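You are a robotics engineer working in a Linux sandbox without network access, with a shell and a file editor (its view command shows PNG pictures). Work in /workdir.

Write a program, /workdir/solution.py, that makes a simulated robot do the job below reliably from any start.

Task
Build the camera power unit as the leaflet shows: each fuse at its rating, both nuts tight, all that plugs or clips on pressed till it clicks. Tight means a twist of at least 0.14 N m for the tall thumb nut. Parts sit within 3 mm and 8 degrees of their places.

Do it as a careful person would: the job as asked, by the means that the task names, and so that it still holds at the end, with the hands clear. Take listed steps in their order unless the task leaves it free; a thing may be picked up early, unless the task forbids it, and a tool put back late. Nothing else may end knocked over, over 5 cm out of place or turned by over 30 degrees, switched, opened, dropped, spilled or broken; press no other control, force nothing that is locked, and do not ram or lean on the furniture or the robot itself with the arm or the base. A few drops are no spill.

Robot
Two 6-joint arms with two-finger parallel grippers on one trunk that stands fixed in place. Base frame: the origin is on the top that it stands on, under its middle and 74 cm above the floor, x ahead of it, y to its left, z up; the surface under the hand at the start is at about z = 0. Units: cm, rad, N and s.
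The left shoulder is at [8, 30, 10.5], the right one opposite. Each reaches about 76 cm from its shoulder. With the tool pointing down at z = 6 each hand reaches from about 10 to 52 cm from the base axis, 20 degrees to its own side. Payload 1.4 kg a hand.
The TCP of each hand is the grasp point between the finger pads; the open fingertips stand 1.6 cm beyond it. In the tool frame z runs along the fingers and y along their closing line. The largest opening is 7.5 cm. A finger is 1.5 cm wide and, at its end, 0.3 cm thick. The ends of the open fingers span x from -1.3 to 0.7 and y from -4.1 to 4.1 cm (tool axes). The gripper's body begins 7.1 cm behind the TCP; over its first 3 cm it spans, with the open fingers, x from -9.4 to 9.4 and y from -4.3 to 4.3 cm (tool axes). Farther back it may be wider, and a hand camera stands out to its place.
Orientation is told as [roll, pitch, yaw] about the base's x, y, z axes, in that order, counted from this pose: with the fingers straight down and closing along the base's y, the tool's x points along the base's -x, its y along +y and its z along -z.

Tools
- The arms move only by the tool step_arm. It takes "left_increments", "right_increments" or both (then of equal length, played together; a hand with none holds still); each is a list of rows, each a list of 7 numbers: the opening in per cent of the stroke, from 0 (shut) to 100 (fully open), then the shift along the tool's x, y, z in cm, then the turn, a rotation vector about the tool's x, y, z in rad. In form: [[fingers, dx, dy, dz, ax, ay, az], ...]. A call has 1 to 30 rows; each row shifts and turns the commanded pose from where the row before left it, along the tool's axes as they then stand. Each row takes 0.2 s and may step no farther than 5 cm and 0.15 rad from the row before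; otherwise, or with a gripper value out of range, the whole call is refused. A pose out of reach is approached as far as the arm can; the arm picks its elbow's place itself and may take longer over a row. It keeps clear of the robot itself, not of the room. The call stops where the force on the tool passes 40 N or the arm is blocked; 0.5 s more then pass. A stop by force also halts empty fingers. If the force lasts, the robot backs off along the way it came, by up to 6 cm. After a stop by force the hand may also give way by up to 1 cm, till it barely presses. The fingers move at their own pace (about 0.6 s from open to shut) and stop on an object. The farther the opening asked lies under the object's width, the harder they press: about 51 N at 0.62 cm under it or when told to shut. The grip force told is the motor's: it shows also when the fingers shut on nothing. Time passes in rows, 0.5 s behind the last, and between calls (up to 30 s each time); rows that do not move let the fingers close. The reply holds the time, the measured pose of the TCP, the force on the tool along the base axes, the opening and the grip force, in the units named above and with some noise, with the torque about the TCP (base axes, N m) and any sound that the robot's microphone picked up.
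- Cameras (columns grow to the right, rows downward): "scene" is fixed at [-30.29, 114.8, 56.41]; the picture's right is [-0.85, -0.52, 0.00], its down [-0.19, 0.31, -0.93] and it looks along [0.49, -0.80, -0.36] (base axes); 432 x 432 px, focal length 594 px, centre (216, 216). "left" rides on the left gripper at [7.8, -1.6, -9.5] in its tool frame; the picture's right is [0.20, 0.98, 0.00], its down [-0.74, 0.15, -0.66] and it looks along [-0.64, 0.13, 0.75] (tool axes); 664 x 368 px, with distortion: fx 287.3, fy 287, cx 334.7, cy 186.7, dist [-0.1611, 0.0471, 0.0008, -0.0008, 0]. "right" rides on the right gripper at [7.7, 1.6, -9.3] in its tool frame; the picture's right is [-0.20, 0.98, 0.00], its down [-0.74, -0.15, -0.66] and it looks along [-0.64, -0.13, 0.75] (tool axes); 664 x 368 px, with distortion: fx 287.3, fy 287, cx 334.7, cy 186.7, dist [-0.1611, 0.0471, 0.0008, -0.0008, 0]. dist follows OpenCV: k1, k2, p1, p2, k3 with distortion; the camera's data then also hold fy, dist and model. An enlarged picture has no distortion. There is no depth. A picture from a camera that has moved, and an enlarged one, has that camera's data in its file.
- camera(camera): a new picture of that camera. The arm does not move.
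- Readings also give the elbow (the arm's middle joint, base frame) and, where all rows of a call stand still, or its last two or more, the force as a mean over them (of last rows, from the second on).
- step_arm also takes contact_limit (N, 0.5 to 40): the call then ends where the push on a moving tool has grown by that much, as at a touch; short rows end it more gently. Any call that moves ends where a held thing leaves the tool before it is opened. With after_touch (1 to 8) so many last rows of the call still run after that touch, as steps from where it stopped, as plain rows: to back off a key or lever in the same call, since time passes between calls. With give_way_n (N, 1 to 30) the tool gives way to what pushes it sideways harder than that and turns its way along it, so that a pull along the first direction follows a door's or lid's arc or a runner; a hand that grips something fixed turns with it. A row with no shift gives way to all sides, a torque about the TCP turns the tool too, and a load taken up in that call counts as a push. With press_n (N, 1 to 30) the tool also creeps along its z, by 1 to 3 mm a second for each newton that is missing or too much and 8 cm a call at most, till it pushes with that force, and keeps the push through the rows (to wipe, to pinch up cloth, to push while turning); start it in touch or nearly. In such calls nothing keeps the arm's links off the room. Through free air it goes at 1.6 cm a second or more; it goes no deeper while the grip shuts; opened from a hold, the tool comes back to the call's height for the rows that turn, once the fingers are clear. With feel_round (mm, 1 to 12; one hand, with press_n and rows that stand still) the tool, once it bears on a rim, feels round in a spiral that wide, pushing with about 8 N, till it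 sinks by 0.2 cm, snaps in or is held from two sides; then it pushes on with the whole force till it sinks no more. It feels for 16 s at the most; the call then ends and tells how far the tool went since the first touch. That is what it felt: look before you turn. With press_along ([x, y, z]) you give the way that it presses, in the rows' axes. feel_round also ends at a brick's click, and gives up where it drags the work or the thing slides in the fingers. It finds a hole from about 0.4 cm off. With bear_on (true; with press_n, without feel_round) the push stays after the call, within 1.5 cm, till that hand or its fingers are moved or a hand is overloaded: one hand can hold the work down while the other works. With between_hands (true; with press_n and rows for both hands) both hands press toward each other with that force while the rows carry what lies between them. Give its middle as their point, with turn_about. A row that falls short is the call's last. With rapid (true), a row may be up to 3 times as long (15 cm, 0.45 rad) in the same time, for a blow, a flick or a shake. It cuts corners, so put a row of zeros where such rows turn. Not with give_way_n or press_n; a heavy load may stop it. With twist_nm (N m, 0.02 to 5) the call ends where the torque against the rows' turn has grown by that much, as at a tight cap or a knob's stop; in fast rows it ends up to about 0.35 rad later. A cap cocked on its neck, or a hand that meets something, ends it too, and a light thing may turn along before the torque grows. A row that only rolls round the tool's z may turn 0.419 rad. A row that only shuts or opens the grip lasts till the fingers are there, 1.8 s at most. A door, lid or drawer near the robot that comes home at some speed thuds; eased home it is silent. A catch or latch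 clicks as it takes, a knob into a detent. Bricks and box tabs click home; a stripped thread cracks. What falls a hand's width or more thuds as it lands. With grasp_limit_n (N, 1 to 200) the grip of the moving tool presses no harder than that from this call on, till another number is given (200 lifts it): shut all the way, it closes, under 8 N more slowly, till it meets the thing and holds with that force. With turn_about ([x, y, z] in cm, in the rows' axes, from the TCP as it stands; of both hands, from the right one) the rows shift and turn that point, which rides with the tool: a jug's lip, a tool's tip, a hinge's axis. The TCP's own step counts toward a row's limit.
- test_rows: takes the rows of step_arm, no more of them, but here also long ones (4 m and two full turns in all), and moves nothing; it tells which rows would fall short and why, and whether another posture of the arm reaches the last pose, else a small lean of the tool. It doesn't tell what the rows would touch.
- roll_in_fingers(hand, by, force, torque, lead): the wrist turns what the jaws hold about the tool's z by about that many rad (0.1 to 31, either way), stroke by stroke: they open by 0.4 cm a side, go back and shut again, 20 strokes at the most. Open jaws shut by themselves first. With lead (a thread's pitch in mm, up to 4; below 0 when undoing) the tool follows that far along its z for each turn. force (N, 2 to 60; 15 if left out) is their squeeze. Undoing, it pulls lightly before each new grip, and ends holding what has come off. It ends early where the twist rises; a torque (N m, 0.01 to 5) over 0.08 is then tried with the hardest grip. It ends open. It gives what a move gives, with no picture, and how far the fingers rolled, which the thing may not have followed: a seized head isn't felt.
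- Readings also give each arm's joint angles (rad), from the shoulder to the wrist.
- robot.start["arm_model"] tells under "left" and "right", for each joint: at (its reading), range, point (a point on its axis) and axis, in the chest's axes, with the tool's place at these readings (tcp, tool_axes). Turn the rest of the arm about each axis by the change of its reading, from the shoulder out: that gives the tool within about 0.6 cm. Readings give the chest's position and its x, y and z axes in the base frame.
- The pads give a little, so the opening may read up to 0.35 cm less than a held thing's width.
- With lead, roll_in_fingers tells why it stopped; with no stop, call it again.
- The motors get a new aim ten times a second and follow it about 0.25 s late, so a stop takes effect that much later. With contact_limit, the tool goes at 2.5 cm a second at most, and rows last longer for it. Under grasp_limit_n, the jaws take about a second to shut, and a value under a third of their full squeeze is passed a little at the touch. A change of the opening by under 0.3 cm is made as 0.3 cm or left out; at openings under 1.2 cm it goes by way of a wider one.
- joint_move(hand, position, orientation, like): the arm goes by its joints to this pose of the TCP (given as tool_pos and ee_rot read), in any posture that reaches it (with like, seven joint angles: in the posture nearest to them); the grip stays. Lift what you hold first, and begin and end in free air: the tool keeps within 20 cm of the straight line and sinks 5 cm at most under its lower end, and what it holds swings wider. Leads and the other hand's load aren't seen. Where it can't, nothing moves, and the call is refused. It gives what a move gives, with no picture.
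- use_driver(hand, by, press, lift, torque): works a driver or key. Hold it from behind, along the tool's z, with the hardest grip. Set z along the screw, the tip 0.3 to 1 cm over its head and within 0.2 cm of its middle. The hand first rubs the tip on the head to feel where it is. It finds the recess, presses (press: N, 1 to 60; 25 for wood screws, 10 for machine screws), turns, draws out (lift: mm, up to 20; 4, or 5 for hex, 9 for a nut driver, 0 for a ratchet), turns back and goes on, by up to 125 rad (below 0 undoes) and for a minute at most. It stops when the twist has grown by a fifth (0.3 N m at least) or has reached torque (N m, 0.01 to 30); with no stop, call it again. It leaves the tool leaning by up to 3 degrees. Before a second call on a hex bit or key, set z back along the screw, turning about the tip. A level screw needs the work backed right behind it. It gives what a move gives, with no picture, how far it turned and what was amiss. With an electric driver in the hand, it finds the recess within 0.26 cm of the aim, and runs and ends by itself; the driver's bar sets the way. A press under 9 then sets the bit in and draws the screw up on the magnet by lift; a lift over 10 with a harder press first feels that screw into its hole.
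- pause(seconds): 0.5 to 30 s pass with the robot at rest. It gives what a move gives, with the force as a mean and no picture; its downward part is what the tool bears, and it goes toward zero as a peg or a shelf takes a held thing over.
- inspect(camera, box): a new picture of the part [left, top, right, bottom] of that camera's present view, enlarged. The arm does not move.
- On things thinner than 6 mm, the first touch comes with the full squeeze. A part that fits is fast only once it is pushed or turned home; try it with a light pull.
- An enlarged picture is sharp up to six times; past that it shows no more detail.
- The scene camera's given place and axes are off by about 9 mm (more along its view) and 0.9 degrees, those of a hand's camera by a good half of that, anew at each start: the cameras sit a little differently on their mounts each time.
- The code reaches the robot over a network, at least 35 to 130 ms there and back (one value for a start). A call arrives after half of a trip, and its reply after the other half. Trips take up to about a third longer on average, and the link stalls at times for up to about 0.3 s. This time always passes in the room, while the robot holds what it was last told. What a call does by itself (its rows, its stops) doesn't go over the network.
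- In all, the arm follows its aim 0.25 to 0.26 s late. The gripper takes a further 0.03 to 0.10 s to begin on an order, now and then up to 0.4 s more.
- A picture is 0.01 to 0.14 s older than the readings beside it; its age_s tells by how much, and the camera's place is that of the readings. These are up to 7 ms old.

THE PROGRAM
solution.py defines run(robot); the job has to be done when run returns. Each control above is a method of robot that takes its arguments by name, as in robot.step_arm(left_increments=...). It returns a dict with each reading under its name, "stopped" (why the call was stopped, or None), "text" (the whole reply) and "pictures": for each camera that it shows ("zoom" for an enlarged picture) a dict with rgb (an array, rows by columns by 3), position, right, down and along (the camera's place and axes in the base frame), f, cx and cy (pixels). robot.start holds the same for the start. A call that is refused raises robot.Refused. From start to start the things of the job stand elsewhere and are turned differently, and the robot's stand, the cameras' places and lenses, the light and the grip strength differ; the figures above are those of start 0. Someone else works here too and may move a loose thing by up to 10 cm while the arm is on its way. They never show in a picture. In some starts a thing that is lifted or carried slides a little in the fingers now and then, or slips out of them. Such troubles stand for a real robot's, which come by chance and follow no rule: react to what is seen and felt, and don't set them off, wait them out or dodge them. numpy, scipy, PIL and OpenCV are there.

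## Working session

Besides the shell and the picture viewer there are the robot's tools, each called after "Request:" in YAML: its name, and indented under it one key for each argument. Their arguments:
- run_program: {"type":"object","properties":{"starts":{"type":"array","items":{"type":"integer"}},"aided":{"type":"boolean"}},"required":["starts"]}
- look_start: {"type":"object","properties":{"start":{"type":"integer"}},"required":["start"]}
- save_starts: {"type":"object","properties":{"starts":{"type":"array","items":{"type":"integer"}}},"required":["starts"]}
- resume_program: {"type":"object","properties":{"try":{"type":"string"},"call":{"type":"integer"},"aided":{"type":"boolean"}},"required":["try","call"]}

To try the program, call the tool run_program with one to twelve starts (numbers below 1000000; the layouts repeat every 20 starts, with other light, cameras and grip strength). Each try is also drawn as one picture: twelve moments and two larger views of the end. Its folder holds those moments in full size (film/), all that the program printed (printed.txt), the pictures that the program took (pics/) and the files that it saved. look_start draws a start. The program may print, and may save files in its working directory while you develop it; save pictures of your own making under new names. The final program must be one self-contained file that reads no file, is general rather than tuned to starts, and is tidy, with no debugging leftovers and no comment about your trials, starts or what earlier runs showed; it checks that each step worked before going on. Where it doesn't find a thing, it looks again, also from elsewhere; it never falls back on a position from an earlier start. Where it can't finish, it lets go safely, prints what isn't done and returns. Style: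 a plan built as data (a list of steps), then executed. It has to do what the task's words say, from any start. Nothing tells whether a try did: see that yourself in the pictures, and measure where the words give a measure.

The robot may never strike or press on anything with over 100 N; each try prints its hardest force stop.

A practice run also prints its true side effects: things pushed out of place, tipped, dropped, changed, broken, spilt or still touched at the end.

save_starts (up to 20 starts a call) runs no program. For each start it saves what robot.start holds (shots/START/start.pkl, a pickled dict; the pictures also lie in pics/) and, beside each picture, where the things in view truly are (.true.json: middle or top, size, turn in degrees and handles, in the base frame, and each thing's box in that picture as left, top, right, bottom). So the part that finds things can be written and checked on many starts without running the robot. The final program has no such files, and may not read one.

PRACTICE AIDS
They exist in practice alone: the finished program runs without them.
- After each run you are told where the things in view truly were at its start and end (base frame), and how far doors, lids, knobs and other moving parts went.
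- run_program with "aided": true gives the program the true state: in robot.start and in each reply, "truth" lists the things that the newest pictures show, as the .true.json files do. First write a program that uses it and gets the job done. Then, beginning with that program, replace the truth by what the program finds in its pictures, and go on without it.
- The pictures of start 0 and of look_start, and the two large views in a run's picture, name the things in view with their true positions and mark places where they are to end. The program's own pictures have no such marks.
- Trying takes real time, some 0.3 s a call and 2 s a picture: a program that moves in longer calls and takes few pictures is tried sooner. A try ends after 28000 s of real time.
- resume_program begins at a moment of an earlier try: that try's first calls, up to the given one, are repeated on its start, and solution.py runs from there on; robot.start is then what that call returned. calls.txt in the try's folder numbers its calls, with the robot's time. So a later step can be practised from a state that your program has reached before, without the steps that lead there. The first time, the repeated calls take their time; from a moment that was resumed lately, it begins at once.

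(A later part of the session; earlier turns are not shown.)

```bash
cd /workdir; cat src/g_scene.py src/h_grasp.py
```

```text
# ======================================================================== what is known of the scene

GROUND = [(BENCH, EYE), (TABLE, EYE)]
YAWS = np.array([rot(Z * yaw) for yaw in np.arange(36) * math.pi / 18])
LIKELY, SURE, CLEAR = 0.7, 0.95, 1.15


class Part:
    """One of the things of the job; at is None while it is lost or in a hand, and sure once it was seen from close by."""

    def __init__(self, name, kind):
        self.name, self.kind, self.body = name, kind, kind.body
        self.at, self.sure, self.seated, self.pressed = None, False, False, False
        self.last_seen, self.misses, self.shunned = None, 0, 0.0

    @property
    def middle(self):
        return apply(self.at, self.body.middle)


class Scene:
    def __init__(self, parts):
        self.parts, self.scenery, self.reliefs = parts, [(SCENERY, EYE)], {}
        self.bare, self.fixed = Relief([(BENCH, EYE)]), Relief([(BENCH, EYE), (SCENERY, EYE)])
        self.unknown, self.mistaken, self.clicks = 7.0, [], 0

    def listen(self, reply):
        """Count the clicks that the robot hears."""
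        self.clicks += bool(re.search("heard.*(snap|click)", reply["text"]))
        return reply

    def loose(self, name):
        return next(part for part in self.parts if part.name == name and not part.seated)

    def solids(self, without=None):
        return [(part.body, part.at) for part in self.parts if part.at is not None and part is not without]

    def relief(self, without=None, below=None):
        """The heights of all that is in the way, or of the parts on what is given as below."""
        solids, below = self.solids(without), below or self.fixed
        key = below, b"".join(at.tobytes() for _, at in solids)
        if key not in self.reliefs:
            self.reliefs = dict(list(self.reliefs.items())[-3:] + [(key, Relief(solids, below))])
        return self.reliefs[key]

    @staticmethod
    def hovering(part, at, relief):
        """How far a part at this pose is over what could bear it."""
        points = apply(at, part.kind.points)
        points -= 0.2 * unit((points - apply(at, part.body.middle)) * (1, 1, 0) + 1e-9)
        return float((points[:, 2] - relief.height(points)).min())

    def recognise(self, part, views, place, reach, seeds=()):
        """The poses that a part near this place may have, each with its merit, the best first."""
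        kind, body, relief = part.kind, part.body, self.relief(part, self.bare)
        clues = [Clues(view, body, place, reach, GROUND + self.solids(part)) for view in views]
        held = [at for at in kind.holders if norm((apply(at, body.middle) - place)[:2]) < reach + 0.5]
        tilts = TILTS[kind.lean(TILTS) < 0.15 + 2 / body.radius]
        turns = np.vstack([(YAWS[:, None] @ kind.rests).reshape(-1, 3, 3), tilts[::1 + 4 * (len(kind.alike) > 2)]])
        found = []
        for merit, at in guesses(clues, body, turns, place, reach, relief, [*held, *seeds], kind.alike):
            if not any(self.same(kind, at, other, 0.4, 0.25) for other in held):
                merit -= 0.08 * (kind.lean(at) > 0.17) + 0.15 * np.clip(abs(self.hovering(part, at, relief)) - 0.3, 0, 2)
                merit -= 0.15 * (apply(at, body.corners)[:, 2].min() > WALL_TOP)
            merit -= 0.6 * (self.other_colour(part, at, views) or self.fixed.height(apply(at, body.middle)) > 8)
            found.append((merit, at))
        return sorted(found, key=lambda f: -f[0])

    def weigh(self, part, at, views):
        """The mean merit of a pose, bettered in each view on its own, and the pose as the last view has it."""
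        merits, around = [], GROUND + self.solids(part)
        for view in views:
            clues = Clues(view, part.body, apply(at, part.body.middle), 0.5, around)
            clues.soften(0.06 + 0.02 * part.body.radius)
            merit, rough = improve([clues], part.body, at, 0.12, 0.04)
            found = fit([view], part.body, rough, spread_of(rough, 0.1, 0.04, part.body.middle), around)
            merits.append(0.5 * merit + 1.6 * found.support)
        return np.mean(merits) - 0.6 * self.other_colour(part, at, views), found.at

    def contest(self, part, at, view):
        """How clearly the paint in a view speaks for a pose (1) or for its twin (-1)."""
        outline = view.project(apply(at, part.body.corners))
        grid = np.stack(np.meshgrid(*np.linspace(outline.min(0), outline.max(0), 110).T), -1)
        pixels, others = grid.reshape(-1, 2), GROUND + self.solids(part) + view.own
        (_, _, mine, which), (_, _, twins, which_else) = (cast([(part.body, p), *others], view.eye, view.rays(pixels))
                                                          for p in (at, at @ part.kind.twin))
        differ = (which == 0) & (which_else == 0) & (np.abs(mine - twins).sum(1) > 40) & view.holds(pixels)
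        differ = cv2.erode(np.uint8(differ).reshape(110, 110), np.ones((3, 3))).ravel() > 0
        seen = view.colours(pixels)[differ] if differ.any() else mine[differ]
        return (paint_likeness(seen, mine[differ]) - paint_likeness(seen, twins[differ])).sum() / (differ.sum() + 40)

    def settled(self, part, at, eye, respin=True):
        """A pose as seen from an eye, put right where the part evidently stands in a holder or lies flat."""
        kind, middle = part.kind, apply(at, part.body.middle)
        if len(kind.alike) > 2 and respin:
            level = np.cross(at[:3, 2], Z) if abs(at[2, 2]) < 0.98 else X
            at = at @ spin(Z * math.atan2(level @ at[:3, 1], level @ at[:3, 0]))
        up = at[:3, :3] @ kind.ups[np.argmax(kind.ups @ at[2, :3])]
        if up[2] > 0.997:
            at = shift(middle) @ pose(turn_onto(up, Z)) @ shift(-middle) @ at
        sight, relief = (eye - middle) / max(eye[2] - middle[2], 1), self.relief(part, self.bare)
        tried = [shift(up * sight) @ at for up in sorted(np.arange(-0.8, 0.81, 0.1) / norm(sight), key=abs)]
        for other in tried:
            over = [other[2, 3] - holder[2, 3] for holder in kind.holders if self.same(kind, other, holder, 0.4, 0.3)]
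            over = over[0] if over else self.hovering(part, other, relief)
            if abs(over) < 0.11:
                return shift(-over * sight) @ other
        return at

    @staticmethod
    def other_colour(part, at, views):
        """Whether a fuse at this pose has the colour of another rating."""
        if part.kind not in FUSES.values():
            return False
        points = apply(at, spiral(40) * (0.1, 0.8, 0.45) + 0.62 * Z)
        seen = np.vstack([view.colours(view.project(points)) for view in views])
        return part.kind is not max(FUSES.values(), key=lambda kind: paint_likeness(seen, kind.paint).mean() * (np.ptp(kind.paint) + 30))

    @staticmethod
    def same(kind, a, b, along, about):
        """Whether two poses of a part differ by no more than that, as far as its shape tells."""
        turns = np.einsum("kij,ij->k", (a @ kind.alike)[:, :3, :3], b[:3, :3])
        slack = about + (math.pi / 24 if len(kind.alike) > 2 else 0)
        return turns.max() > 1 + 2 * math.cos(slack) and norm(apply(a, kind.body.middle) - apply(b, kind.body.middle)) < along

    def oddities(self, view):
        """At half a view's size: its rays and colours, where it should show the ground, and how odd that looks."""
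        pixels = np.stack(np.meshgrid(*(np.arange(0, n - 1, 2) + 0.5 for n in view.size)), -1)
        shape, seen, rays = pixels.shape[:2], view.colours(pixels, 0.6), view.rays(pixels.reshape(-1, 2))
        reach, normal, colour, which = cast(GROUND + self.scenery + view.own, view.eye, rays)
        ground = ((which >= 0) & (which < 2) & view.holds(pixels.reshape(-1, 2))).reshape(shape)
        look = np.float32(np.c_[colour / 60, normal, np.log(np.minimum(reach, 99)) * 5]).reshape(*shape, -1)
        plain = grown(cv2.morphologyEx(look, cv2.MORPH_GRADIENT, np.ones((3, 3))).max(2), 1) < 0.4
        change = np.linalg.norm(cv2.morphologyEx(seen, cv2.MORPH_GRADIENT, np.ones((3, 3))), axis=2) / (30 + np.linalg.norm(seen, axis=2))
        odd = np.maximum(1 - as_expected(seen, colour.reshape(seen.shape), normal.reshape(seen.shape)), np.clip(change / 0.15 - 0.6, 0, 0.7) * plain)
        return rays, seen, grown(~ground, 2) == 0, odd

    def candidates(self, part, views, count):
        """Places where the views agree on something of a part's paint that is not known yet."""
        cell, body = 0.3, part.body
        grid = np.stack(np.meshgrid(np.arange(-31, 23, cell), np.arange(-48, 48, cell), [0.0]), -1)[:, :, 0]
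        ground = cv2.erode(self.bare.height(grid), np.ones((7, 7)))
        within = (self.fixed.height(grid, 5) < self.bare.height(grid, 5) + 0.5) & ((((grid[..., :2] - (-4, 0)) / (27, 48)) ** 4).sum(2) < 1)
        levels = [z for z in (0.4, 0.9, 1.6, 2.6, 4.6) if 0.65 * np.min(body.high - body.low) < z < np.ptp(body.corners[:, 2]) + 0.8]
        grid = np.array([grid + (ground + z)[..., None] * Z for z in levels]).reshape(-1, *grid.shape[1:])
        total, weight = np.zeros(grid.shape[:2]), np.full(grid.shape[:2], 0.7)
        for view in views:
            rays, seen, shown, odd = view.oddities = view.oddities or self.oddities(view)
            shown = shown & (grown(cast(self.solids(), view.eye, rays)[3].reshape(shown.shape) >= 0, 1) == 0)
            pixels = np.float32(view.project(grid) / 2 - 0.25)
            shown = cv2.remap(np.uint8(shown), pixels, None, cv2.INTER_NEAREST) * (np.linalg.norm(grid - view.eye, axis=2) < 45)
            total += shown * cv2.remap(np.float32(paint_likeness(seen, part.kind.paint) * odd) ** 0.5, pixels, None, cv2.INTER_LINEAR)
            weight += shown
        scores = ((total / weight) ** 3).reshape(len(levels), *ground.shape) * within
        score = cv2.GaussianBlur(np.float32(scores.max(0)), (0, 0), 0.45 * body.radius / cell)
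        grid = grid[:len(score)]
        for kind, place in self.mistaken:
            score[np.linalg.norm((grid - place)[..., :2], axis=2) < 0.6 * body.radius] *= kind is not part.kind
        peaks = (score == grown(score, int(0.7 * body.radius / cell))) & (score > max(0.15 * score.max(), 0.003))
        return grid[peaks][np.argsort(-score[peaks])[:count]]

    def vacant_holders(self, part):
        return [at for at in part.kind.holders
                if all(body.clearance(apply(inv(other) @ at, part.kind.points)).min() > 0 for body, other in self.solids(part))]

    def best_views(self, views, place, radius, count=3):
        """Those of the views that show a place best."""
        ball, rated = place + 0.7 * radius * spiral(16) * (1, 1, 0.3), []
        for view in views:
            reach = cast(self.scenery + view.own + [(BENCH, EYE)], view.eye, unit(ball - view.eye))[0]
            shown = view.holds(view.project(ball)) & (reach > norm(place - view.eye) - radius - 0.5)
            if shown.mean() > 0.55:
                rated.append((shown.mean() ** 2 * view.f / norm(place - view.eye), view))
        return [view for _, view in sorted(rated, key=lambda r: -r[0])[:count]]

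    def suspects(self, part, views, count):
        """The poses that some views suggest for a lost part, each with its merit, the best first."""
        places, found = list(self.candidates(part, views, count)), []
        places[1:1] = [place for place in (apply(at, part.body.middle) for at in self.vacant_holders(part) if at[0, 0] > 0)
                       if not any(kind is part.kind and norm(place - other) < 0.6 for kind, other in self.mistaken)]
        for place in places:
            best = self.best_views(views, place, part.body.radius, 2)
            if best and max([merit for merit, _ in found], default=0) < CLEAR:
                merit, at = self.recognise(part, best, place, 0.4 + 0.55 * part.body.radius)[0]
                found.append((merit - 0.3 * (norm((apply(at, part.body.middle) - place)[:2]) > 0.5 + 0.65 * part.body.radius), at))
                note("  suspect", part.name, place, len(best), round(found[-1][0], 2))
        return sorted(found, key=lambda f: -f[0])


def note(*things):
    print(*things)


def keep(view, part, at, tag):
    KEPT.append((view, part, at, tag))


KEPT = []


def said(reply):
    return " | ".join(line for line in reply["text"].split("\n") if not line.startswith(("left_", "right_", "time_s", "chest")) and "joints allow" not in line and "stops so far" not in line)
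# ======================================================================== grasps, and chains of them

DRAG_COST = 0.1
HOVER, NUT_WIDTH, STROKE_STEP, TO_CAMERA = 2.5, 2.2, math.pi / 24, unit([7.8, 0, -10.5])
PAD = np.array([(x, z) for z in np.arange(-1.1, 1.6, 0.09) for x in np.arange(-2.5, 1, 0.09)
                if np.interp(z, (-1.16, 1.6), (-2.5, -0.53)) < x < np.interp(z, (-1.16, 1.6), (0.9, 0.7))])


class Grasps:
    """The ways to hold a kind of part: tool poses in its frame, each with its width and a cost for a poor hold."""

    def __init__(self, kind):
        found = [self.on_faces(kind, *grip) for grip in kind.grips]
        self.tools, self.widths, self.costs = (np.concatenate(x) for x in zip(*found))
        self.costs += 8 * np.maximum(self.tools[:, 2, :3] @ TO_CAMERA - 0.85, 0) * (kind.fastening == "thread")

    @staticmethod
    def on_faces(kind, low, high, axis):
        centre, half, closing = (low + high) / 2, (high - low) / 2, np.eye(3)[axis]
        tools = []
        for sign, bearing in itertools.product((1, -1), np.arange(48) * math.pi / 24):
            z = rot(closing * bearing) @ np.roll(closing, 1)
            turn = np.c_[np.cross(sign * closing, z), sign * closing, z]
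            wide, _, deep = half @ np.abs(turn)
            aside = np.linspace(-0.7, 0.7, 5) * min(wide, 1.2) if wide < 4 else np.linspace(-4.5, 4.5, 7)
            depths = np.arange(0.35, min(2 * deep + 0.3, 3.4), 0.11 + 0.06 * min(deep, 3)) - deep
            tools += [pose(turn, centre + turn @ (x, 0, depth - 1.6)) for x in aside for depth in depths]
        tools, width = np.array(tools), 2 * half[axis]
        pad = carried(tools, np.insert(PAD, 1, 0, 1))
        touch = (np.abs(pad - centre) <= half).all(2)
        count = touch.sum(1) + 1e-6
        middle = (pad * touch[..., None]).sum(1) / count[:, None]
        radius = np.sqrt((((pad - middle[:, None]) ** 2).sum(2) * touch).sum(1) / count)
        lever = np.linalg.norm((middle - kind.body.middle * Z)[:, :2], axis=1)
        costs = 0.35 / np.maximum(radius, 0.05) + 0.5 * lever / (0.5 + kind.body.radius / 2)
        keep = radius > 0.17
        hand_at_work = np.vstack([hand_points(width + 0.6), Body(finger_pieces(width + 0.6, FINGER[:2])).outline(0.2)])
        for i in np.array_split(np.flatnonzero(keep), 8):
            keep[i] = kind.body.clearance(carried(tools[i], hand_at_work).reshape(-1, 3), 0.3).reshape(len(i), -1).min(1) > 0.15
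        return tools[keep], np.full(keep.sum(), width), costs[keep]


grasps = functools.lru_cache(None)(Grasps)


def open_gap(width, taking):
    """How far the fingers stand apart before they take a part, or after they let it go."""
    return min(width + (1.1 if taking else 0.6), STROKE)


def way_out(tools):
    """The steepest direction in which the open fingers slide off a part."""
    closing = tools[..., :3, 1]
    return unit(Z - closing * closing[..., 2:])


def strain(arm, tools, widths, relief, taking, rise):
    """A cost for each tool pose at a part: high where the arm or the hand has little room, infinite where it has none."""
    costs = np.full(len(tools), np.inf)
    i = np.flatnonzero((tools[:, 2, 2] < -0.3) & (np.abs(tools[:, 2, 1]) < 0.75))
    over = tools[i].copy()
    over[:, :3, 3] += rise * way_out(over)
    q = arm.linkage.joints(np.array([tools[i], over]))
    spare = np.minimum(q - arm.low, arm.high - q).min((0, 2))
    i, q, spare = i[spare > 0.05], q[0, spare > 0.05], spare[spare > 0.05]
    fits = relief.clear(arm.link_points(arm.linkage.shape(q)[1]), -1)
    i, spare = i[fits], spare[fits]
    for width in np.unique(widths[i]):
        some = np.flatnonzero(widths[i] == width)
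        points = np.float32(hand_points(open_gap(width, taking)))
        for coarse in (slice(None, None, 9), slice(None)):
            some = some[relief.clear(carried(np.float32(tools[i[some]]), points[coarse]), HAND_LEVELS[coarse])]
        placed = carried(np.float32(tools[i[some]]), points)
        shut = relief.clear(carried(tools[i[some]], hand_points(width)[HAND_LEVELS < 2]), 0)
        cramped = sum(~relief.clear(placed, HAND_LEVELS + more) for more in (1, 2))
        tilt = 0.5 * (1 + tools[i[some], 2, 2]) + 1.5 * np.maximum(0.45 - tools[i[some], 2, :3] @ TO_CAMERA, 0)
        costs[i[some]] = np.where(shut, 0.12 * cramped + 0.05 / spare[some] + tilt, np.inf)
    return costs


class Stop:
    """A pose where a part is taken or let go, with the cost of each grasp there for each arm."""

    def __init__(self, arms, part, at, taking=True, sunk=False, risk=0.0):
        kind, ways = part.kind, grasps(part.kind)
        self.choices, self.sunk, self.risk, self.costs, self.turns = at @ kind.alike, sunk, risk, {}, {}
        tools, widths = (self.choices[:, None] @ ways.tools).reshape(-1, 4, 4), np.tile(ways.widths, len(kind.alike))
        for arm in arms:
            costs = strain(arm, tools, widths, arm.scene.relief(part), taking, max(HOVER, sunk * kind.entry + 1))
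            costs = costs.reshape(len(kind.alike), -1)
            self.costs[arm], self.turns[arm] = costs.min(0), costs.argmin(0)

    def pose(self, arm, grasp):
        return self.choices[self.turns[arm][grasp]]


class Hold:
    """One leg of a part's way: the arm, the part's pose in its hand, and the poses where it takes it and lets it go."""

    def __init__(self, arm, part, grasp, start, goal, sunk=False):
        ways = grasps(part.kind)
        self.arm, self.part, self.start, self.goal, self.sunk = arm, part, start, goal, sunk
        self.at, self.width, self.support = inv(ways.tools[grasp]), ways.widths[grasp], 0.0
        self.similar = np.einsum("kij,ij->k", ways.tools[:, :3, :3], ways.tools[grasp, :3, :3]) > 2.85


def spots(arms, part, near):
    """Free, flat places to put a part down on its way: one for each arm and one for both."""
    relief, reach = arms[0].scene.relief(part), part.body.radius + 0.7
    grid = np.stack(np.meshgrid(np.arange(-19, 15.0), np.arange(-34, 35.0), [0.0]), -1).reshape(-1, 3)
    around = np.array([r * spin(Z * a)[:3, 0] for r in np.arange(0, reach + 0.3, 0.3) for a in np.arange(24) * math.pi / 12])
    heights = relief.height(grid[:, None] + around)
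    grid[:, 2] = heights[:, 0]
    grid = grid[(np.ptp(heights, axis=1) < 0.05) & (grid[:, 2] < BOARD_TOP + 0.1)]
    clutter = sum(np.minimum(relief.height(grid, level) - grid[:, 2], 5) for level in (-2, -1))
    off = [np.abs(np.linalg.norm((grid - arm.linkage.foot[:3, 3])[:, :2], axis=1) - 27) for arm in arms]
    return [grid[np.argmin(clutter + 0.3 * o + 0.04 * np.linalg.norm(grid - near, axis=1))] for o in (*off, np.max(off, 0))]


def lying_poses(part, place, yaws):
    """The poses in which a part lies steadily at a place."""
    turns = (yaws[:, None] @ part.kind.rests[:part.kind.steady]).reshape(-1, 3, 3)
    found = [pose(turn, place) @ shift(-part.body.middle) for turn in turns]
    return [shift(Z * (place[2] - apply(at, part.body.corners)[:, 2].min())) @ at for at in found]


def way_stops(arms, part):
    yaws = YAWS[::3] if len(part.kind.alike) == 1 else YAWS[:18:3]
    stops = [Stop(near, part, at) for place, near in zip(spots(arms, part, part.middle), ([arms[0]], [arms[1]], arms))
             for at in lying_poses(part, place, yaws)]
    return stops + [Stop(arms, part, at, sunk=True, risk=0.8) for at in arms[0].scene.vacant_holders(part)]


def plan_holds(arms, part, seat):
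    """The cheapest chain of holds that brings a part from where it lies to its seat; empty if there is none."""
    ways = grasps(part.kind)
    first, last = Stop(arms, part, part.at), Stop(arms, part, seat, taking=False, sunk=True)
    if not any(np.isfinite(costs).any() for costs in first.costs.values()):
        return []
    chains = {first: (0.0, [])}

    def extend(stops):
        for arm in arms:
            known = [stop for stop in chains if arm in stop.costs and stop is not last]
            table = np.array([chains[stop][0] + stop.costs[arm] for stop in known])
            taken = table.min(0) + ways.costs + part.shunned + 1
            for stop in (stop for stop in stops if arm in stop.costs):
                total = taken + stop.costs[arm] + stop.risk
                grasp = total.argmin()
                if total[grasp] < chains.get(stop, (np.inf,))[0]:
                    source = known[table[:, grasp].argmin()]
                    hold = Hold(arm, part, grasp, source.pose(arm, grasp), stop.pose(arm, grasp), stop.sunk)
                    chains[stop] = total[grasp], chains[source][1] + [hold]

    extend([last])
    if chains.get(last, (np.inf,))[0] > 2 * (1.3 + ways.costs.min()) + 0.3:
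        stops = way_stops(arms, part) + [last]
        for _ in range(4):
            extend(stops)
    note("plan", part.name, last in chains and (round(chains[last][0], 2), [h.arm.side for h in chains[last][1]]))
    return chains[last][1] if last in chains else plan_handover(arms, part, first, last)


def plan_handover(arms, part, first, last):
    """Two holds that meet in the air, for a part that one hand cannot set upright."""
    ways, pairs = grasps(part.kind), []
    for giver, taker in itertools.permutations(arms):
        give, take = (np.argsort(costs)[:min(np.isfinite(costs).sum(), 400)]
                      for costs in (first.costs[giver] + ways.costs, last.costs[taker] + ways.costs))
        for a, b in zip(*(RANDOM.choice(some, 600) for some in (give, take) if len(some))) if len(give) and len(take) else ():
            points = apply(inv(ways.tools[a]) @ ways.tools[b], hand_points(open_gap(ways.widths[b], True)))
            points = np.vstack([points, points - HOVER * (inv(ways.tools[a]) @ ways.tools[b])[:3, 2]])
            if hand(round(open_gap(ways.widths[a], False), 1)).clearance(points, 1.0).min() > 0.9:
                pairs.append((first.costs[giver][a] + last.costs[taker][b] + ways.costs[[a, b]].sum(), giver, taker, a, b))
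    for _, giver, taker, a, b in sorted(pairs, key=lambda pair: pair[0])[:60]:
        meetings = poses(Rotation.random(4000, RANDOM).as_matrix(), RANDOM.uniform((-16, -10, 10), (2, 10, 22), (4000, 3)))
        q = {arm: arm.linkage.joints(meetings @ ways.tools[grasp]) for arm, grasp in ((giver, a), (taker, b))}
        spare = np.min([np.minimum(q[arm] - arm.low, arm.high - q[arm]).min(1) for arm in q], 0)
        for i in np.argsort(-spare)[:min((spare > 0.25).sum(), 10)]:
            links = [arm.link_points(arm.linkage.shape(q[arm][i, None])[1])[0] for arm in q]
            lowest = min(apply(meetings[i] @ tool, hand_points(3))[:, 2].min() for tool in ways.tools[[a, b]])
            if lowest > 9 and np.linalg.norm(links[0][:, None] - links[1], axis=2).min() > 16:
                return [Hold(giver, part, a, first.pose(giver, a), meetings[i], None),
                        Hold(taker, part, b, meetings[i], last.pose(taker, b), True)]
    return []


def plan_shove(arms, part):
    """The arm and the way of its shut fingertips that shoves or drags a part to where it has more room."""
    scene, points, lengths = arms[0].scene, apply(part.at, part.kind.points), np.arange(0, 4.6, 0.25)
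    under, over, shoves = scene.relief(part), scene.relief(), []
    for heading in YAWS[:, :, 0]:
        moved = points + lengths[:, None, None] * heading
        ground = under.height(moved)
        bump = np.maximum(ground - moved[..., 2], 0).max(1)
        clutter = np.mean([np.minimum(under.height(moved, level) - ground.min(1, keepdims=True), 2) for level in (5, 6, 7)], (0, 2))
        clutter += 0.03 * lengths + 9 * (np.maximum.accumulate(bump) > bump[0] + 0.06) + 9 * (lengths < 1)
        length, cost = lengths[clutter.argmin()], clutter.min() + RANDOM.uniform(0, 0.1 * part.misses)
        behind = part.middle + heading * (((points - part.middle) @ heading).min() - 0.75)
        behind[2] = max(under.height(behind, 5) + 0.1, points[:, 2].min()) + 0.1
        on_top = np.r_[part.middle[:2], over.height(part.middle, 3)]
        shoves += [(cost, behind, heading, length + 0.4, False)] * int(behind[2] < points[:, 2].max() - 0.25)
        shoves += [(cost + DRAG_COST, on_top, heading, length, True)]
    for cost, tip, heading, length, dragging in sorted(shoves, key=lambda shove: shove[0]):
        facing = [rot(Z * (math.atan2(heading[1], heading[0]) + yaw)) for yaw in np.arange(-9, 9) * math.pi / 9
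                  if dragging or abs(math.cos(yaw)) < 0.6]
        turns = np.array([turn @ rot(Y * lean) @ TOOL_DOWN for turn in facing for lean in (0, -0.25, 0.25, -0.5, 0.5)])
        tools = poses(turns, tip + Z * 0.6 * np.abs(turns[:, 2, :1]) - turns @ FINGERTIP)
        stages = [(over, (0.3 + 0.2 * dragging) * Z)] + [(under, share * length * heading + 0.2 * Z) for share in (0.3, 0.65, 1)]
        costs = {arm: sum(strain(arm, shift(by) @ tools, np.full(len(tools), -0.5), relief, False, HOVER) for relief, by in stages)
                 + 8 * np.abs(turns[:, 2, 0]) for arm in arms}
        arm = min(costs, key=lambda arm: costs[arm].min())
        if cost < 9 and np.isfinite(costs[arm].min()):
            note("shove", part.name, part.middle, round(cost, 2), heading * length, dragging, arm.side)
            return arm, tools[costs[arm].argmin()], heading * length, dragging
    raise Trouble("there is no room to grip it or to shove it")


def plan_stroke(arms, part, seat):
    """The arm and the tool poses of the longest clockwise turn about a nut in its seat."""
    yaws, strokes = np.array([spin(-Z * k * STROKE_STEP) for k in range(48)]), []
    for arm, lean in itertools.product(arms, np.arange(-5, 6) * 0.13):
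        turn = rot(Y * lean) @ TOOL_DOWN
        tip = Z * (part.body.high[2] - 0.8 + 0.55 * abs(lean)) + 0.25 * turn[:, 2] * (1, 1, 0)
        tools = seat @ yaws @ pose(turn, tip - turn @ FINGERTIP)
        fits = np.isfinite(strain(arm, tools, np.full(48, NUT_WIDTH + 0.6), arm.scene.relief(part), True, HOVER))
        runs = np.array([np.argmin(np.r_[np.roll(fits, -k), False]) for k in range(48)])
        count = min(runs.max(), 26)
        strokes.append((count - 8 * abs(lean), arm, np.roll(tools, -runs.argmax() - (runs.max() - count) // 2, 0)[:count]))
    _, arm, tools = max(strokes, key=lambda stroke: stroke[0])
    if len(tools) < 6:
        raise Trouble("there is no room to turn it")
    return arm, tools
```

```bash
cd /workdir; cat src/j_hands.py src/k_job.py
```

```text
# ======================================================================== handling the parts

TRIES, THREAD_LENGTH, PITCH, TIGHT = 30, 0.55, 0.088, 0.25
PUSHES = ((9, 0), (16, 0), (22, 0), (26, 0), (30, 0), (30, 0.05), (34, 0), (34, 0.04))  # N, and rad of rocking


class Worker(Lookout):
    def bring(self, part, seat):
        """Take a part, by as many holds as it needs, and fasten it in its seat."""
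        for _ in range(TRIES):
            holds = []
            try:
                self.locate(part)
                if self.stands_in(part, seat):
                    return self.fasten(part, seat)
                holds = plan_holds(self.arms, part, seat) if part.misses % 4 < 3 else []
                if not holds:
                    part.misses += 1
                    self.shove(part)
                    continue
                self.take(holds[0])
                if holds[0].sunk is None:
                    self.hand_over(*holds)
                    holds = holds[1:]
                self.put(holds[0], len(holds) == 1)
            except Trouble as trouble:
                print(f"{part.name}: {trouble}")
                self.recover()
                part.sure, part.misses = False, part.misses + 1
                part.shunned += 0.3 * holds[0].similar if holds else 0
        raise Trouble(f"the {part.name} could not be brought to its place")

    def stands_in(self, part, seat):
        """Whether a part is in its seat, if not yet all the way down."""
        height = part.at[2, 3] - seat[2, 3]
        most = min(part.kind.entry + 0.05, 1.0) if part.kind.fastening and not part.pressed else 0.25
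        return part.seated or height < most and self.scene.same(part.kind, part.at, shift(height * Z) @ seat, 0.4, 0.15)

    def fasten(self, part, seat):
        if part.kind.fastening == "click" and not part.seated:
            self.press_home(part, seat)
        elif part.kind.fastening == "thread":
            self.screw_down(part, seat)
        part.at, part.seated = seat, True

    def recover(self):
        """Lift the hands clear and empty them."""
        for arm in self.arms:
            if not (arm.load and self.still_held(arm)) and arm.opening == 0 and arm.gap > 0.2:
                arm.open_to(arm.gap + 0.8)
            self.lift_clear(arm)
        for arm in self.arms:
            for _ in range(4):
                if arm.load and self.still_held(arm):
                    with contextlib.suppress(Trouble):
                        self.set_down(arm)
                    self.lift_clear(arm)

    def withdraw(self):
        """Leave the work, with empty hands."""
        for arm in self.arms:
            with contextlib.suppress(Trouble):
                self.recover()
                self.make_room(arm)

    @staticmethod
    def lift_clear(arm, gap=None):
        """Lift a hand till it is clear of everything, also with the fingers at another gap."""
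        for _ in range(3):
            if not all(arm.free(arm.posture(arm.tool)[None], 0.0, 5, 0.3, some)[0] for some in (None, gap)):
                arm.rise(1.5)

    def shove(self, part):
        """Move a part that lies too cramped to be gripped."""
        arm, tool, way = plan_shove(self.arms, part)
        self.hover(arm, shift(Z * np.ptp(apply(part.at, part.body.corners)[:, 2])) @ tool, 0)
        view, found = self.sight(arm, part, part.at, 0.15, 0.03)
        part.sure = False
        if found.support < 0.16:
            raise Trouble("it does not lie where it was seen")
        tool = shift((apply(self.scene.settled(part, found.at, view.eye), part.body.middle) - part.middle) * (1, 1, 0)) @ tool
        arm.glide(tool)
        part.at = shift(way * (1 - 0.3 / norm(way))) @ part.at
        arm.follow([arm.aim_for(shift(share * way) @ tool) for share in (0.25, 0.5, 0.75, 1)], 0.3, contact_limit=15)
        note("shoved", step_between(shift(way) @ tool, arm.tool), arm.reply[arm.side + "_ft_force"])
        arm.slide(shift(-0.2 * unit(way) + 0.2 * Z) @ arm.tool, shift(HOVER * Z) @ arm.tool)

    # ---- seeing

    def sight(self, arm, part, at, along, about):
        """Fit a part that is expected at a pose in a new enlarged view."""
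        view = arm.look(apply(at, part.body.middle), part.body.radius + 2 * np.max(along) + 0.2)
        view.own = [own for own in view.own if own[0] is not part.body]
        around, spread = GROUND + self.scene.solids(part), spread_of(at, along, about, part.body.middle)
        found = max((fit([view], part.body, at, spread * share, around) for share in (1, 1, 0.25)), key=lambda f: f.support)
        note("sight", part.name, round(found.support, 2), found.count, apply(found.at, part.body.middle) - apply(at, part.body.middle),
             rotvec(found.at[:3, :3] @ at[:3, :3].T))
        keep(view, part, found.at, "sight")
        return view, found

    @staticmethod
    def still_held(arm):
        """Whether the load is still between the fingers; if not, it counts as lost."""
        hold = arm.load
        if arm.gap < 0.45 * hold.width:
            hold.part.last_seen, arm.load = arm.tool[:3, 3] * (1, 1, 0), None
        return arm.load is not None

    def check_hold(self, arm, along, about):
        """See how the load sits in the fingers; gives the view."""
        hold, part = arm.load, arm.load.part
        if not self.still_held(arm):
            raise Trouble("it slipped out of the fingers")
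        view = arm.look(apply(arm.tool @ hold.at, part.body.middle), part.body.radius + 0.8)
        at, around = arm.tool @ hold.at, GROUND + self.scene.solids()

        def fitted(along, about):
            spread = spread_of(at, (along, 0.05, min(along, 0.02 + along ** 2)), (0.02, about, 0.02), apply(inv(hold.at), 0.8 * Z),
                               arm.tool[:3, :3] @ turn_onto(Z, -TO_CAMERA))
            return fit([view], part.body, at, spread, around)

        found = max((fitted(along * share, about * share) for share in (1, 1, 0.5)), key=lambda f: f.support)
        if found.support < max(0.8 * hold.support, 0.25):
            wide = max((fitted(0.3, 0.2) for _ in range(6)), key=lambda f: f.support)
            found = wide if wide.support > 1.15 * found.support else found
        seen = inv(arm.tool) @ found.at
        note("in hand", part.name, round(found.support, 2), found.count, apply(seen, part.body.middle) - apply(hold.at, part.body.middle),
             rotvec(seen[:3, :3] @ hold.at[:3, :3].T), "gap", arm.gap)
        keep(view, part, found.at, "hand")
        if found.support > 0.2:
            hold.at, hold.support = seen, found.support
        return view

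    # ---- taking

    def hover(self, arm, tool, gap):
        """Bring an empty hand over a pose, and see where it truly is."""
        self.make_room(arm)
        self.lift_clear(arm, gap)
        arm.open_to(gap)
        arm.travel_to(shift(HOVER * way_out(tool)) @ tool)
        arm.anchor(arm.look())

    def take(self, hold):
        arm, part, grip = hold.arm, hold.part, inv(hold.at)
        roomy = self.scene.relief(part).clear(apply(hold.start @ grip, hand_points(open_gap(hold.width, True))), HAND_LEVELS)
        self.hover(arm, hold.start @ grip, open_gap(hold.width, roomy))
        view, found = self.sight(arm, part, hold.start, 0.15, (0.03, 0.03, 0.06))
        part.sure = False
        if found.support < 0.16:
            raise Trouble("it does not lie where it was seen")
        part.at = self.scene.settled(part, found.at, view.eye, False)
        tool = part.at @ grip
        arm.glide(tool, way_out(tool), stop=-0.1)
        note("at part", step_between(tool, arm.tool), arm.reply[arm.side + "_ft_force"])
        self.grip(hold, part.at)
        upright, part.at = part.at[2, 2] > 0.95, None
        if upright:
            arm.slide(shift((part.kind.entry + 0.5) * Z) @ arm.tool, pace=0.7)
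        arm.rise(HOVER - 1.0 * upright)
        self.check_hold(arm, 0.15, 0.1)

    @staticmethod
    def grip(hold, at):
        """Shut the fingers on a part that is at this pose."""
        arm, planned = hold.arm, inv(hold.at)[:3, 3]
        hold.at = inv(arm.tool) @ at
        arm.open_to(0, grasp_limit_n=hold.part.kind.squeeze)
        note("gripped", arm.gap, hold.width, arm.reply[arm.side + "_gripper_force"])
        if abs(arm.gap - hold.width + 0.1) > 0.4 or arm.gap < 0.45 * hold.width:
            arm.open_to(max(open_gap(hold.width, True), arm.gap + 0.6))
            arm.slide(arm.tool @ shift(-HOVER * Z))
            raise Trouble("the grip missed it")
        hold.at, arm.load = shift(-apply(hold.at, planned)[1] * Y) @ hold.at, hold

    def hand_over(self, give, take):
        giver, taker, part = give.arm, take.arm, give.part
        giver.travel_to(give.goal @ inv(give.at))
        self.check_hold(giver, 0.06, 0.04)
        taker.open_to(open_gap(take.width, True))
        taker.travel_to(giver.tool @ give.at @ inv(take.at) @ shift(-4 * Z), room=0.5)
        view, found = self.sight(taker, part, giver.tool @ give.at, 0.3, 0.03)
        if found.support < 0.2:
            raise Trouble("the other hand did not see it")
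        tool = found.at @ inv(take.at)
        taker.slide(tool @ shift(-2.5 * Z))
        taker.glide(tool, -tool[:3, 2], 0.9)
        self.grip(take, found.at)
        giver.load = None
        giver.open_to(open_gap(give.width, True))
        giver.slide(giver.tool @ shift(-5 * Z))
        self.check_hold(taker, 0.15, 0.05)
        self.make_room(taker)

    # ---- putting

    def put(self, hold, for_good=False):
        """Bring the load to the goal of its hold and let it go there."""
        arm, part, kind, clicks = hold.arm, hold.part, hold.part.kind, self.scene.clicks
        self.make_room(arm)
        arm.travel_to(shift(max(HOVER, hold.sunk * kind.entry + 1) * Z) @ hold.goal @ inv(hold.at))
        arm.anchor(arm.look())
        if not hold.sunk:
            self.check_hold(arm, 0.06, 0.04)
            arm.glide(hold.goal @ inv(hold.at), Z, 0.8, -0.1)
        else:
            self.insert(arm, kind.fastening if for_good else None)
        self.let_go(arm)
        part.seated, part.pressed = for_good and kind.fastening == "click" and self.scene.clicks > clicks, False
        view, found = self.sight(arm, part, part.at, 0.15, 0.05)
        if found.support > 0.2:
            part.at = found.at if for_good else self.scene.settled(part, found.at, view.eye)
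        part.sure = part.seated or found.support > 0.2 and not (for_good and kind.fastening is None)
        note("left at", step_between(hold.goal, found.at), "seated", part.seated)

    def set_down(self, arm):
        """Put the load down on a free spot, in whichever way it can lie steadily."""
        hold, part = arm.load, arm.load.part
        places = np.array([at for spot in spots(self.arms, part, arm.tool[:3, 3]) for at in lying_poses(part, spot, YAWS)]
                          + self.scene.vacant_holders(part) + [hold.start] * int(hold.start[2, 3] < 8))
        costs = strain(arm, places @ inv(hold.at), np.full(len(places), hold.width), self.scene.relief(), False, HOVER)
        best = np.argmin(costs + RANDOM.uniform(0, 0.3, len(costs))) if np.isfinite(costs).any() else -1
        hold.goal = places[best]
        hold.sunk = any(self.scene.same(part.kind, hold.goal, at, 0.4, 0.3) for at in part.kind.holders)
        self.put(hold)

    @staticmethod
    def let_go(arm):
        hold = arm.load
        hold.part.at, arm.load = arm.tool @ hold.at, None
        arm.open_to(open_gap(hold.width, False))
        depth = apply(hold.part.at, hold.part.body.corners)[:, 2].max() - apply(arm.tool, FINGERTIP)[2]
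        arm.rise(np.clip(depth + 1, HOVER, 4.5))

    def take_bearing(self, arm):
        """See the load and the bench round its goal in one picture."""
        view = self.check_hold(arm, 0.04, 0.02)
        spread = spread_of(EYE, 0.06, 0.004, arm.load.goal[:3, 3])
        found = fit([view], BENCH, EYE, spread, [(TABLE, EYE), *self.scene.solids(), *arm.carried()])
        if found.support > 0.2:
            arm.drift = inv(found.at) @ arm.drift
        return found

    def line_up(self, arm, height, aside):
        """Let the load down to this height over its goal, by what the camera shows of both."""
        hold = arm.load
        for start, stop in ((1.2, 1.2), (0.9, 0.6), (0.3, 0.0)):
            arm.glide(shift(aside + height * Z) @ hold.goal @ inv(hold.at), Z, start, stop)
            if stop:
                found = self.take_bearing(arm)
                note("line up", round(found.support, 2), found.count, apply(found.at, hold.goal[:3, 3]) - hold.goal[:3, 3])
        note("lined up", step_between(hold.goal, arm.tool @ hold.at) - np.r_[height * Z, 0, 0, 0])

    @staticmethod
    def height(arm):
        """How far the load is over its goal."""
        hold = arm.load
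        return (arm.tool @ hold.at)[2, 3] - hold.goal[2, 3]

    def bear(self, arm, level, force=0.0, stir=0.0):
        """Aim the load at a level over its goal, with more force or after circling about; gives the height that it comes to."""
        hold = arm.load
        goal = shift(max(level, -0.25) * Z) @ hold.goal
        circle = [shift(stir * math.cos(a), stir * math.sin(a), 0) @ goal @ spin(Z * 0.05 * stir * math.sin(2 * a))
                  for a in np.arange(10 * (stir > 0)) * math.pi / 3]
        arm.follow([arm.aim_for(at @ inv(hold.at), force) for at in circle + [goal]], 1.5 if force or stir else 0.3)
        note("  bear", round(level, 2), round(force), stir, "->", step_between(hold.goal, arm.tool @ hold.at), arm.reply[arm.side + "_ft_force"])
        if not self.still_held(arm):
            raise Trouble("it slipped out of the fingers")
        return self.height(arm)

    def sink(self, arm, rest):
        """Let the load down under a light push, if it will go to the height where it should rest."""
        height, stirs = self.height(arm), [0.3, 0.55]
        while True:
            before, height = height, self.bear(arm, max(height - 0.85, rest - 0.4))
            while height > max(before - 0.4, rest + 0.25) and stirs:
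                height = self.bear(arm, min(height, before) - 0.5, stir=stirs.pop(0))
            if height > before - 0.4 or height < rest + 0.2:
                return

    def has_entered(self, arm, rest):
        """Whether the load stands in its socket, at about this height.

        A picture tells poorly how far off a thing is, so the test is whether the line of sight through the load's foot
        meets the socket. A load that bears on the rim instead shows by that how it sits in the hand.
        """
        hold, entry = arm.load, arm.load.part.kind.entry
        self.take_bearing(arm)
        at = arm.tool @ hold.at
        sight, off = unit(arm.camera[:3, 3] - at[:3, 3]), at[:3, 3] - hold.goal[:3, 3]
        misses = off - np.linspace(max(rest - 0.15, -0.1), min(rest + 0.25, entry - 0.1), 8)[:, None] * Z
        along = np.clip(misses @ sight, -0.35, 0.35)
        miss = np.linalg.norm(misses - along[:, None] * sight, axis=1).min()
        note("  stands at", step_between(hold.goal, at), "miss", round(miss, 2), "sight", sight, "rest", rest)
        if miss < (0.11 if entry - rest < 0.4 else 0.25) and self.scene.same(hold.part.kind, at, hold.goal, 9, 0.15):
            return True
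        if abs(off[2] - entry) < 0.35:
            hold.at = inv(arm.tool) @ shift(np.clip(0.7 * (entry - off[2]) / max(sight[2], 0.3), -0.3, 0.3) * sight) @ at
        return False

    def push(self, arm, tool, foot):
        """Press straight down along the upright through a tool pose, ever harder and rocking about a foot, until there is a click."""
        clicks, unloaded, most, point = self.scene.clicks, arm.drift, arm.strength(), apply(tool, arm.point)
        for force, rock in dict.fromkeys((min(force, most), rock) for force, rock in PUSHES):
            before = arm.tool
            level = shift(Z * (apply(before, arm.point) - point)[2])
            tilts = [spin(rock * (X * math.cos(a) + Y * math.sin(a))) for a in np.arange(12 * (rock > 0)) * math.pi / 5]
            aims = [arm.aim_for(level @ shift(foot) @ tilt @ shift(-foot) @ tool, force) for tilt in tilts + [EYE]]
            if not arm.follow(aims + aims[-1:], 1.5):
                arm.drift = unloaded
                return
            if self.scene.clicks == clicks:
                arm.anchor_under_load(before)
            off = apply(arm.tool, arm.point) - point
            note("  pushed", round(force), rock, off, rotvec(arm.tool[:3, :3] @ tool[:3, :3].T), arm.reply[arm.side + "_ft_force"])
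            if self.scene.clicks > clicks or norm(off[:2]) > 0.45 or off[2] < -0.5:
                break
        arm.drift = unloaded
        arm.follow([arm.aim_for(shift(Z * (self.scene.clicks == clicks) * max(off[2], 0)) @ tool, 1.0)] * 2, 1.5)

    def insert(self, arm, fastening):
        """Put the load into its socket, and push it in as hard as the arm can with this hold."""
        hold, kind, clicks, pushes = arm.load, arm.load.part.kind, self.scene.clicks, 0
        rest = {"click": kind.rest, "thread": THREAD_LENGTH, None: 0.0}[fastening]
        for attempt in range(6):
            self.line_up(arm, kind.entry + 0.15, RANDOM.normal(0, 0.02 * attempt, 3) * (1, 1, 0))
            self.sink(arm, rest)
            entered = self.has_entered(arm, rest)
            if entered and fastening == "click":
                self.push(arm, hold.goal @ inv(hold.at), hold.goal[:3, 3])
                pushes += 1
                if self.scene.clicks > clicks:
                    return
                entered = any(self.has_entered(arm, height) for height in (rest, 0.1)) and (pushes > 1 or arm.strength() < 28)
            if entered:
                self.bear(arm, self.height(arm), 1.0)
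                return
            arm.follow([arm.aim_for(shift((kind.entry + 0.8) * Z) @ hold.goal @ inv(hold.at))], 0.5)
            if fastening == "click" and self.height(arm) < kind.entry - 0.1:
                self.bear(arm, self.height(arm), 1.0)
                return
        raise Trouble("it does not go in")

    def screw_down(self, part, seat):
        """Turn a nut that stands on its stud, stroke by stroke, till it is tight."""
        arm, tools = plan_stroke(self.arms, part, seat)
        height, gap = np.clip(part.at[2, 3] - seat[2, 3], 0, THREAD_LENGTH), NUT_WIDTH + 1.6
        note("stroke", arm.side, len(tools), "lean", round(math.acos(-tools[0, 2, 2]), 2), "height", height)
        self.hover(arm, shift(height * Z) @ tools[0], gap)
        arm.slide(shift((height + 0.9) * Z) @ tools[0])
        part.sure = False
        for stroke in range(int(100 / STROKE_STEP / len(tools))):
            if stroke % 4 == 0:
                height += 0.5 * (self.nut_height(arm, part, seat, height) - height)
            way = shift(height * Z) @ tools
            for _ in range(2):
                if arm.slide(way[0], pace=0.7) and norm(apply(arm.tool, FINGERTIP) - apply(way[0], FINGERTIP)) < 0.25:
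                    break
            arm.open_to(0, grasp_limit_n=30)
            if abs(arm.gap - NUT_WIDTH) > 0.4:
                raise Trouble("the grip missed it")
            turned = arm.follow([arm.aim_for(tool, 1.0) for tool in way[1:-3]], twist_nm=0.15)
            step, twists = np.einsum("kij,ij->k", way[:-3, :3, :3], arm.tool[:3, :3]).argmax(), [0, 0]
            note("  stroke", stroke, turned, step, step_between(way[step], arm.tool)[:3], arm.twist, round(height, 2))
            if (not turned or arm.twist > 0.7 * TIGHT) and arm.gap > NUT_WIDTH - 0.4:
                arm.open_to(0, grasp_limit_n=200)
                for k, step in enumerate((step + 2, step + 3)):
                    arm.follow([arm.aim_for(way[step])] * 3, 0.3)
                    twists[k] = arm.twist
                note("  twist", twists)
            arm.open_to(gap)
            if np.mean(twists) > TIGHT:
                height = self.nut_height(arm, part, seat, height)
                arm.rise(HOVER)
                if height > 0.3:
                    raise Trouble("it binds before it is down")
                return
            arm.slide(*way[step::-1], pace=4)
            height = max(height - PITCH * step * STROKE_STEP / (2 * math.pi), 0)
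        raise Trouble("it does not get tight")

    def nut_height(self, arm, part, seat, expected):
        arm.anchor(arm.look())
        found = self.sight(arm, part, shift(expected * Z) @ seat, 0.15, 0.03)[1]
        if found.support < 0.16 or norm((found.at - seat)[:2, 3]) > 0.5:
            raise Trouble("it is not on its stud")
        part.at = shift(np.clip(found.at[2, 3] - seat[2, 3], 0, THREAD_LENGTH) * Z) @ seat
        return part.at[2, 3] - seat[2, 3]

    def press_home(self, part, seat):
        """Press on a part from above, with shut fingers, until it clicks."""
        top = seat[:3, 3] + Z * (part.body.high[2] + (part.at - seat)[2, 3])
        turns = np.array([yaw @ rot(Y * lean) @ TOOL_DOWN for yaw in YAWS for lean in (-0.3, 0, 0.3)])
        tools = poses(turns, top - turns @ FINGERTIP)
        costs = {arm: strain(arm, shift(0.6 * Z) @ tools, np.zeros(len(tools)), self.scene.relief(), False, HOVER) for arm in self.arms}
        costs = {arm: cost + 30 / np.array([arm.strength(tool) for tool in tools]) for arm, cost in costs.items()}
        arm = min(costs, key=lambda arm: costs[arm].min())
        if np.isinf(costs[arm].min()):
            raise Trouble("there is no room to press on it")
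        tool, clicks = tools[costs[arm].argmin()], self.scene.clicks
        self.hover(arm, tool, 0)
        arm.glide(tool, Z, 1.2, 0.3)
        arm.follow([arm.aim_for(shift(-0.35 * Z) @ tool)], 0.3)
        part.pressed, part.sure = True, False
        self.push(arm, shift(Z * (seat - part.at)[2, 3]) @ tool, seat[:3, 3])
        arm.rise(HOVER)
        view, found = self.sight(arm, part, seat, 0.15, 0.05)
        note("pressed home", self.scene.clicks > clicks, step_between(seat, found.at))
        if self.scene.clicks == clicks and (found.support < 0.25 or not self.scene.same(part.kind, found.at, seat, 0.1, 0.04)):
            raise Trouble("it does not click")
# ======================================================================== the job

Step = collections.namedtuple("Step", "part seat")


def make_plan(ratings):
    """The steps of the leaflet in their order: which part goes to which seat in the chassis."""
    return [Step("supply module", (4.6, 5.7, FLOOR_TOP)),
            *(Step("thumb nut", (x, y, FLOOR_TOP + 0.2)) for x, y in STUDS),
            Step("relay", (-5.5, -3.8, 2.9)),
            Step("buzzer", (-1.4, -3.8, 2.9)),
            Step("tamper contact", (5.0, -4.0, 2.4)),
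            *(Step(f"{amps} A fuse", (FUSE_X, y, 3.3)) for amps, y in zip(ratings, ROW_Y)),
            Step("fuse guard", (FUSE_X, 5.1, PCB_TOP)),
            *(Step("terminal block", (TERMINAL_X, y, 3.0)) for y in ROW_Y),
            Step("battery", (0.0, -9.4, FLOOR_TOP)),
            Step("battery clip", (0.0, -9.4, 6.68))]


def run(robot):
    worker, plan = Worker(robot), None
    try:
        worker.get_bearings()
        worker.take_stock()
        plan = make_plan(worker.read_ratings())
        while plan:
            worker.bring(worker.scene.loose(plan[0].part), shift(plan[0].seat))
            print(f"{plan.pop(0).part}: in place")
    except Trouble as trouble:
        print(f"Stopped: {trouble}. Not done:", ", ".join(step.part for step in plan) if plan else "all of the job")
    worker.withdraw()
```

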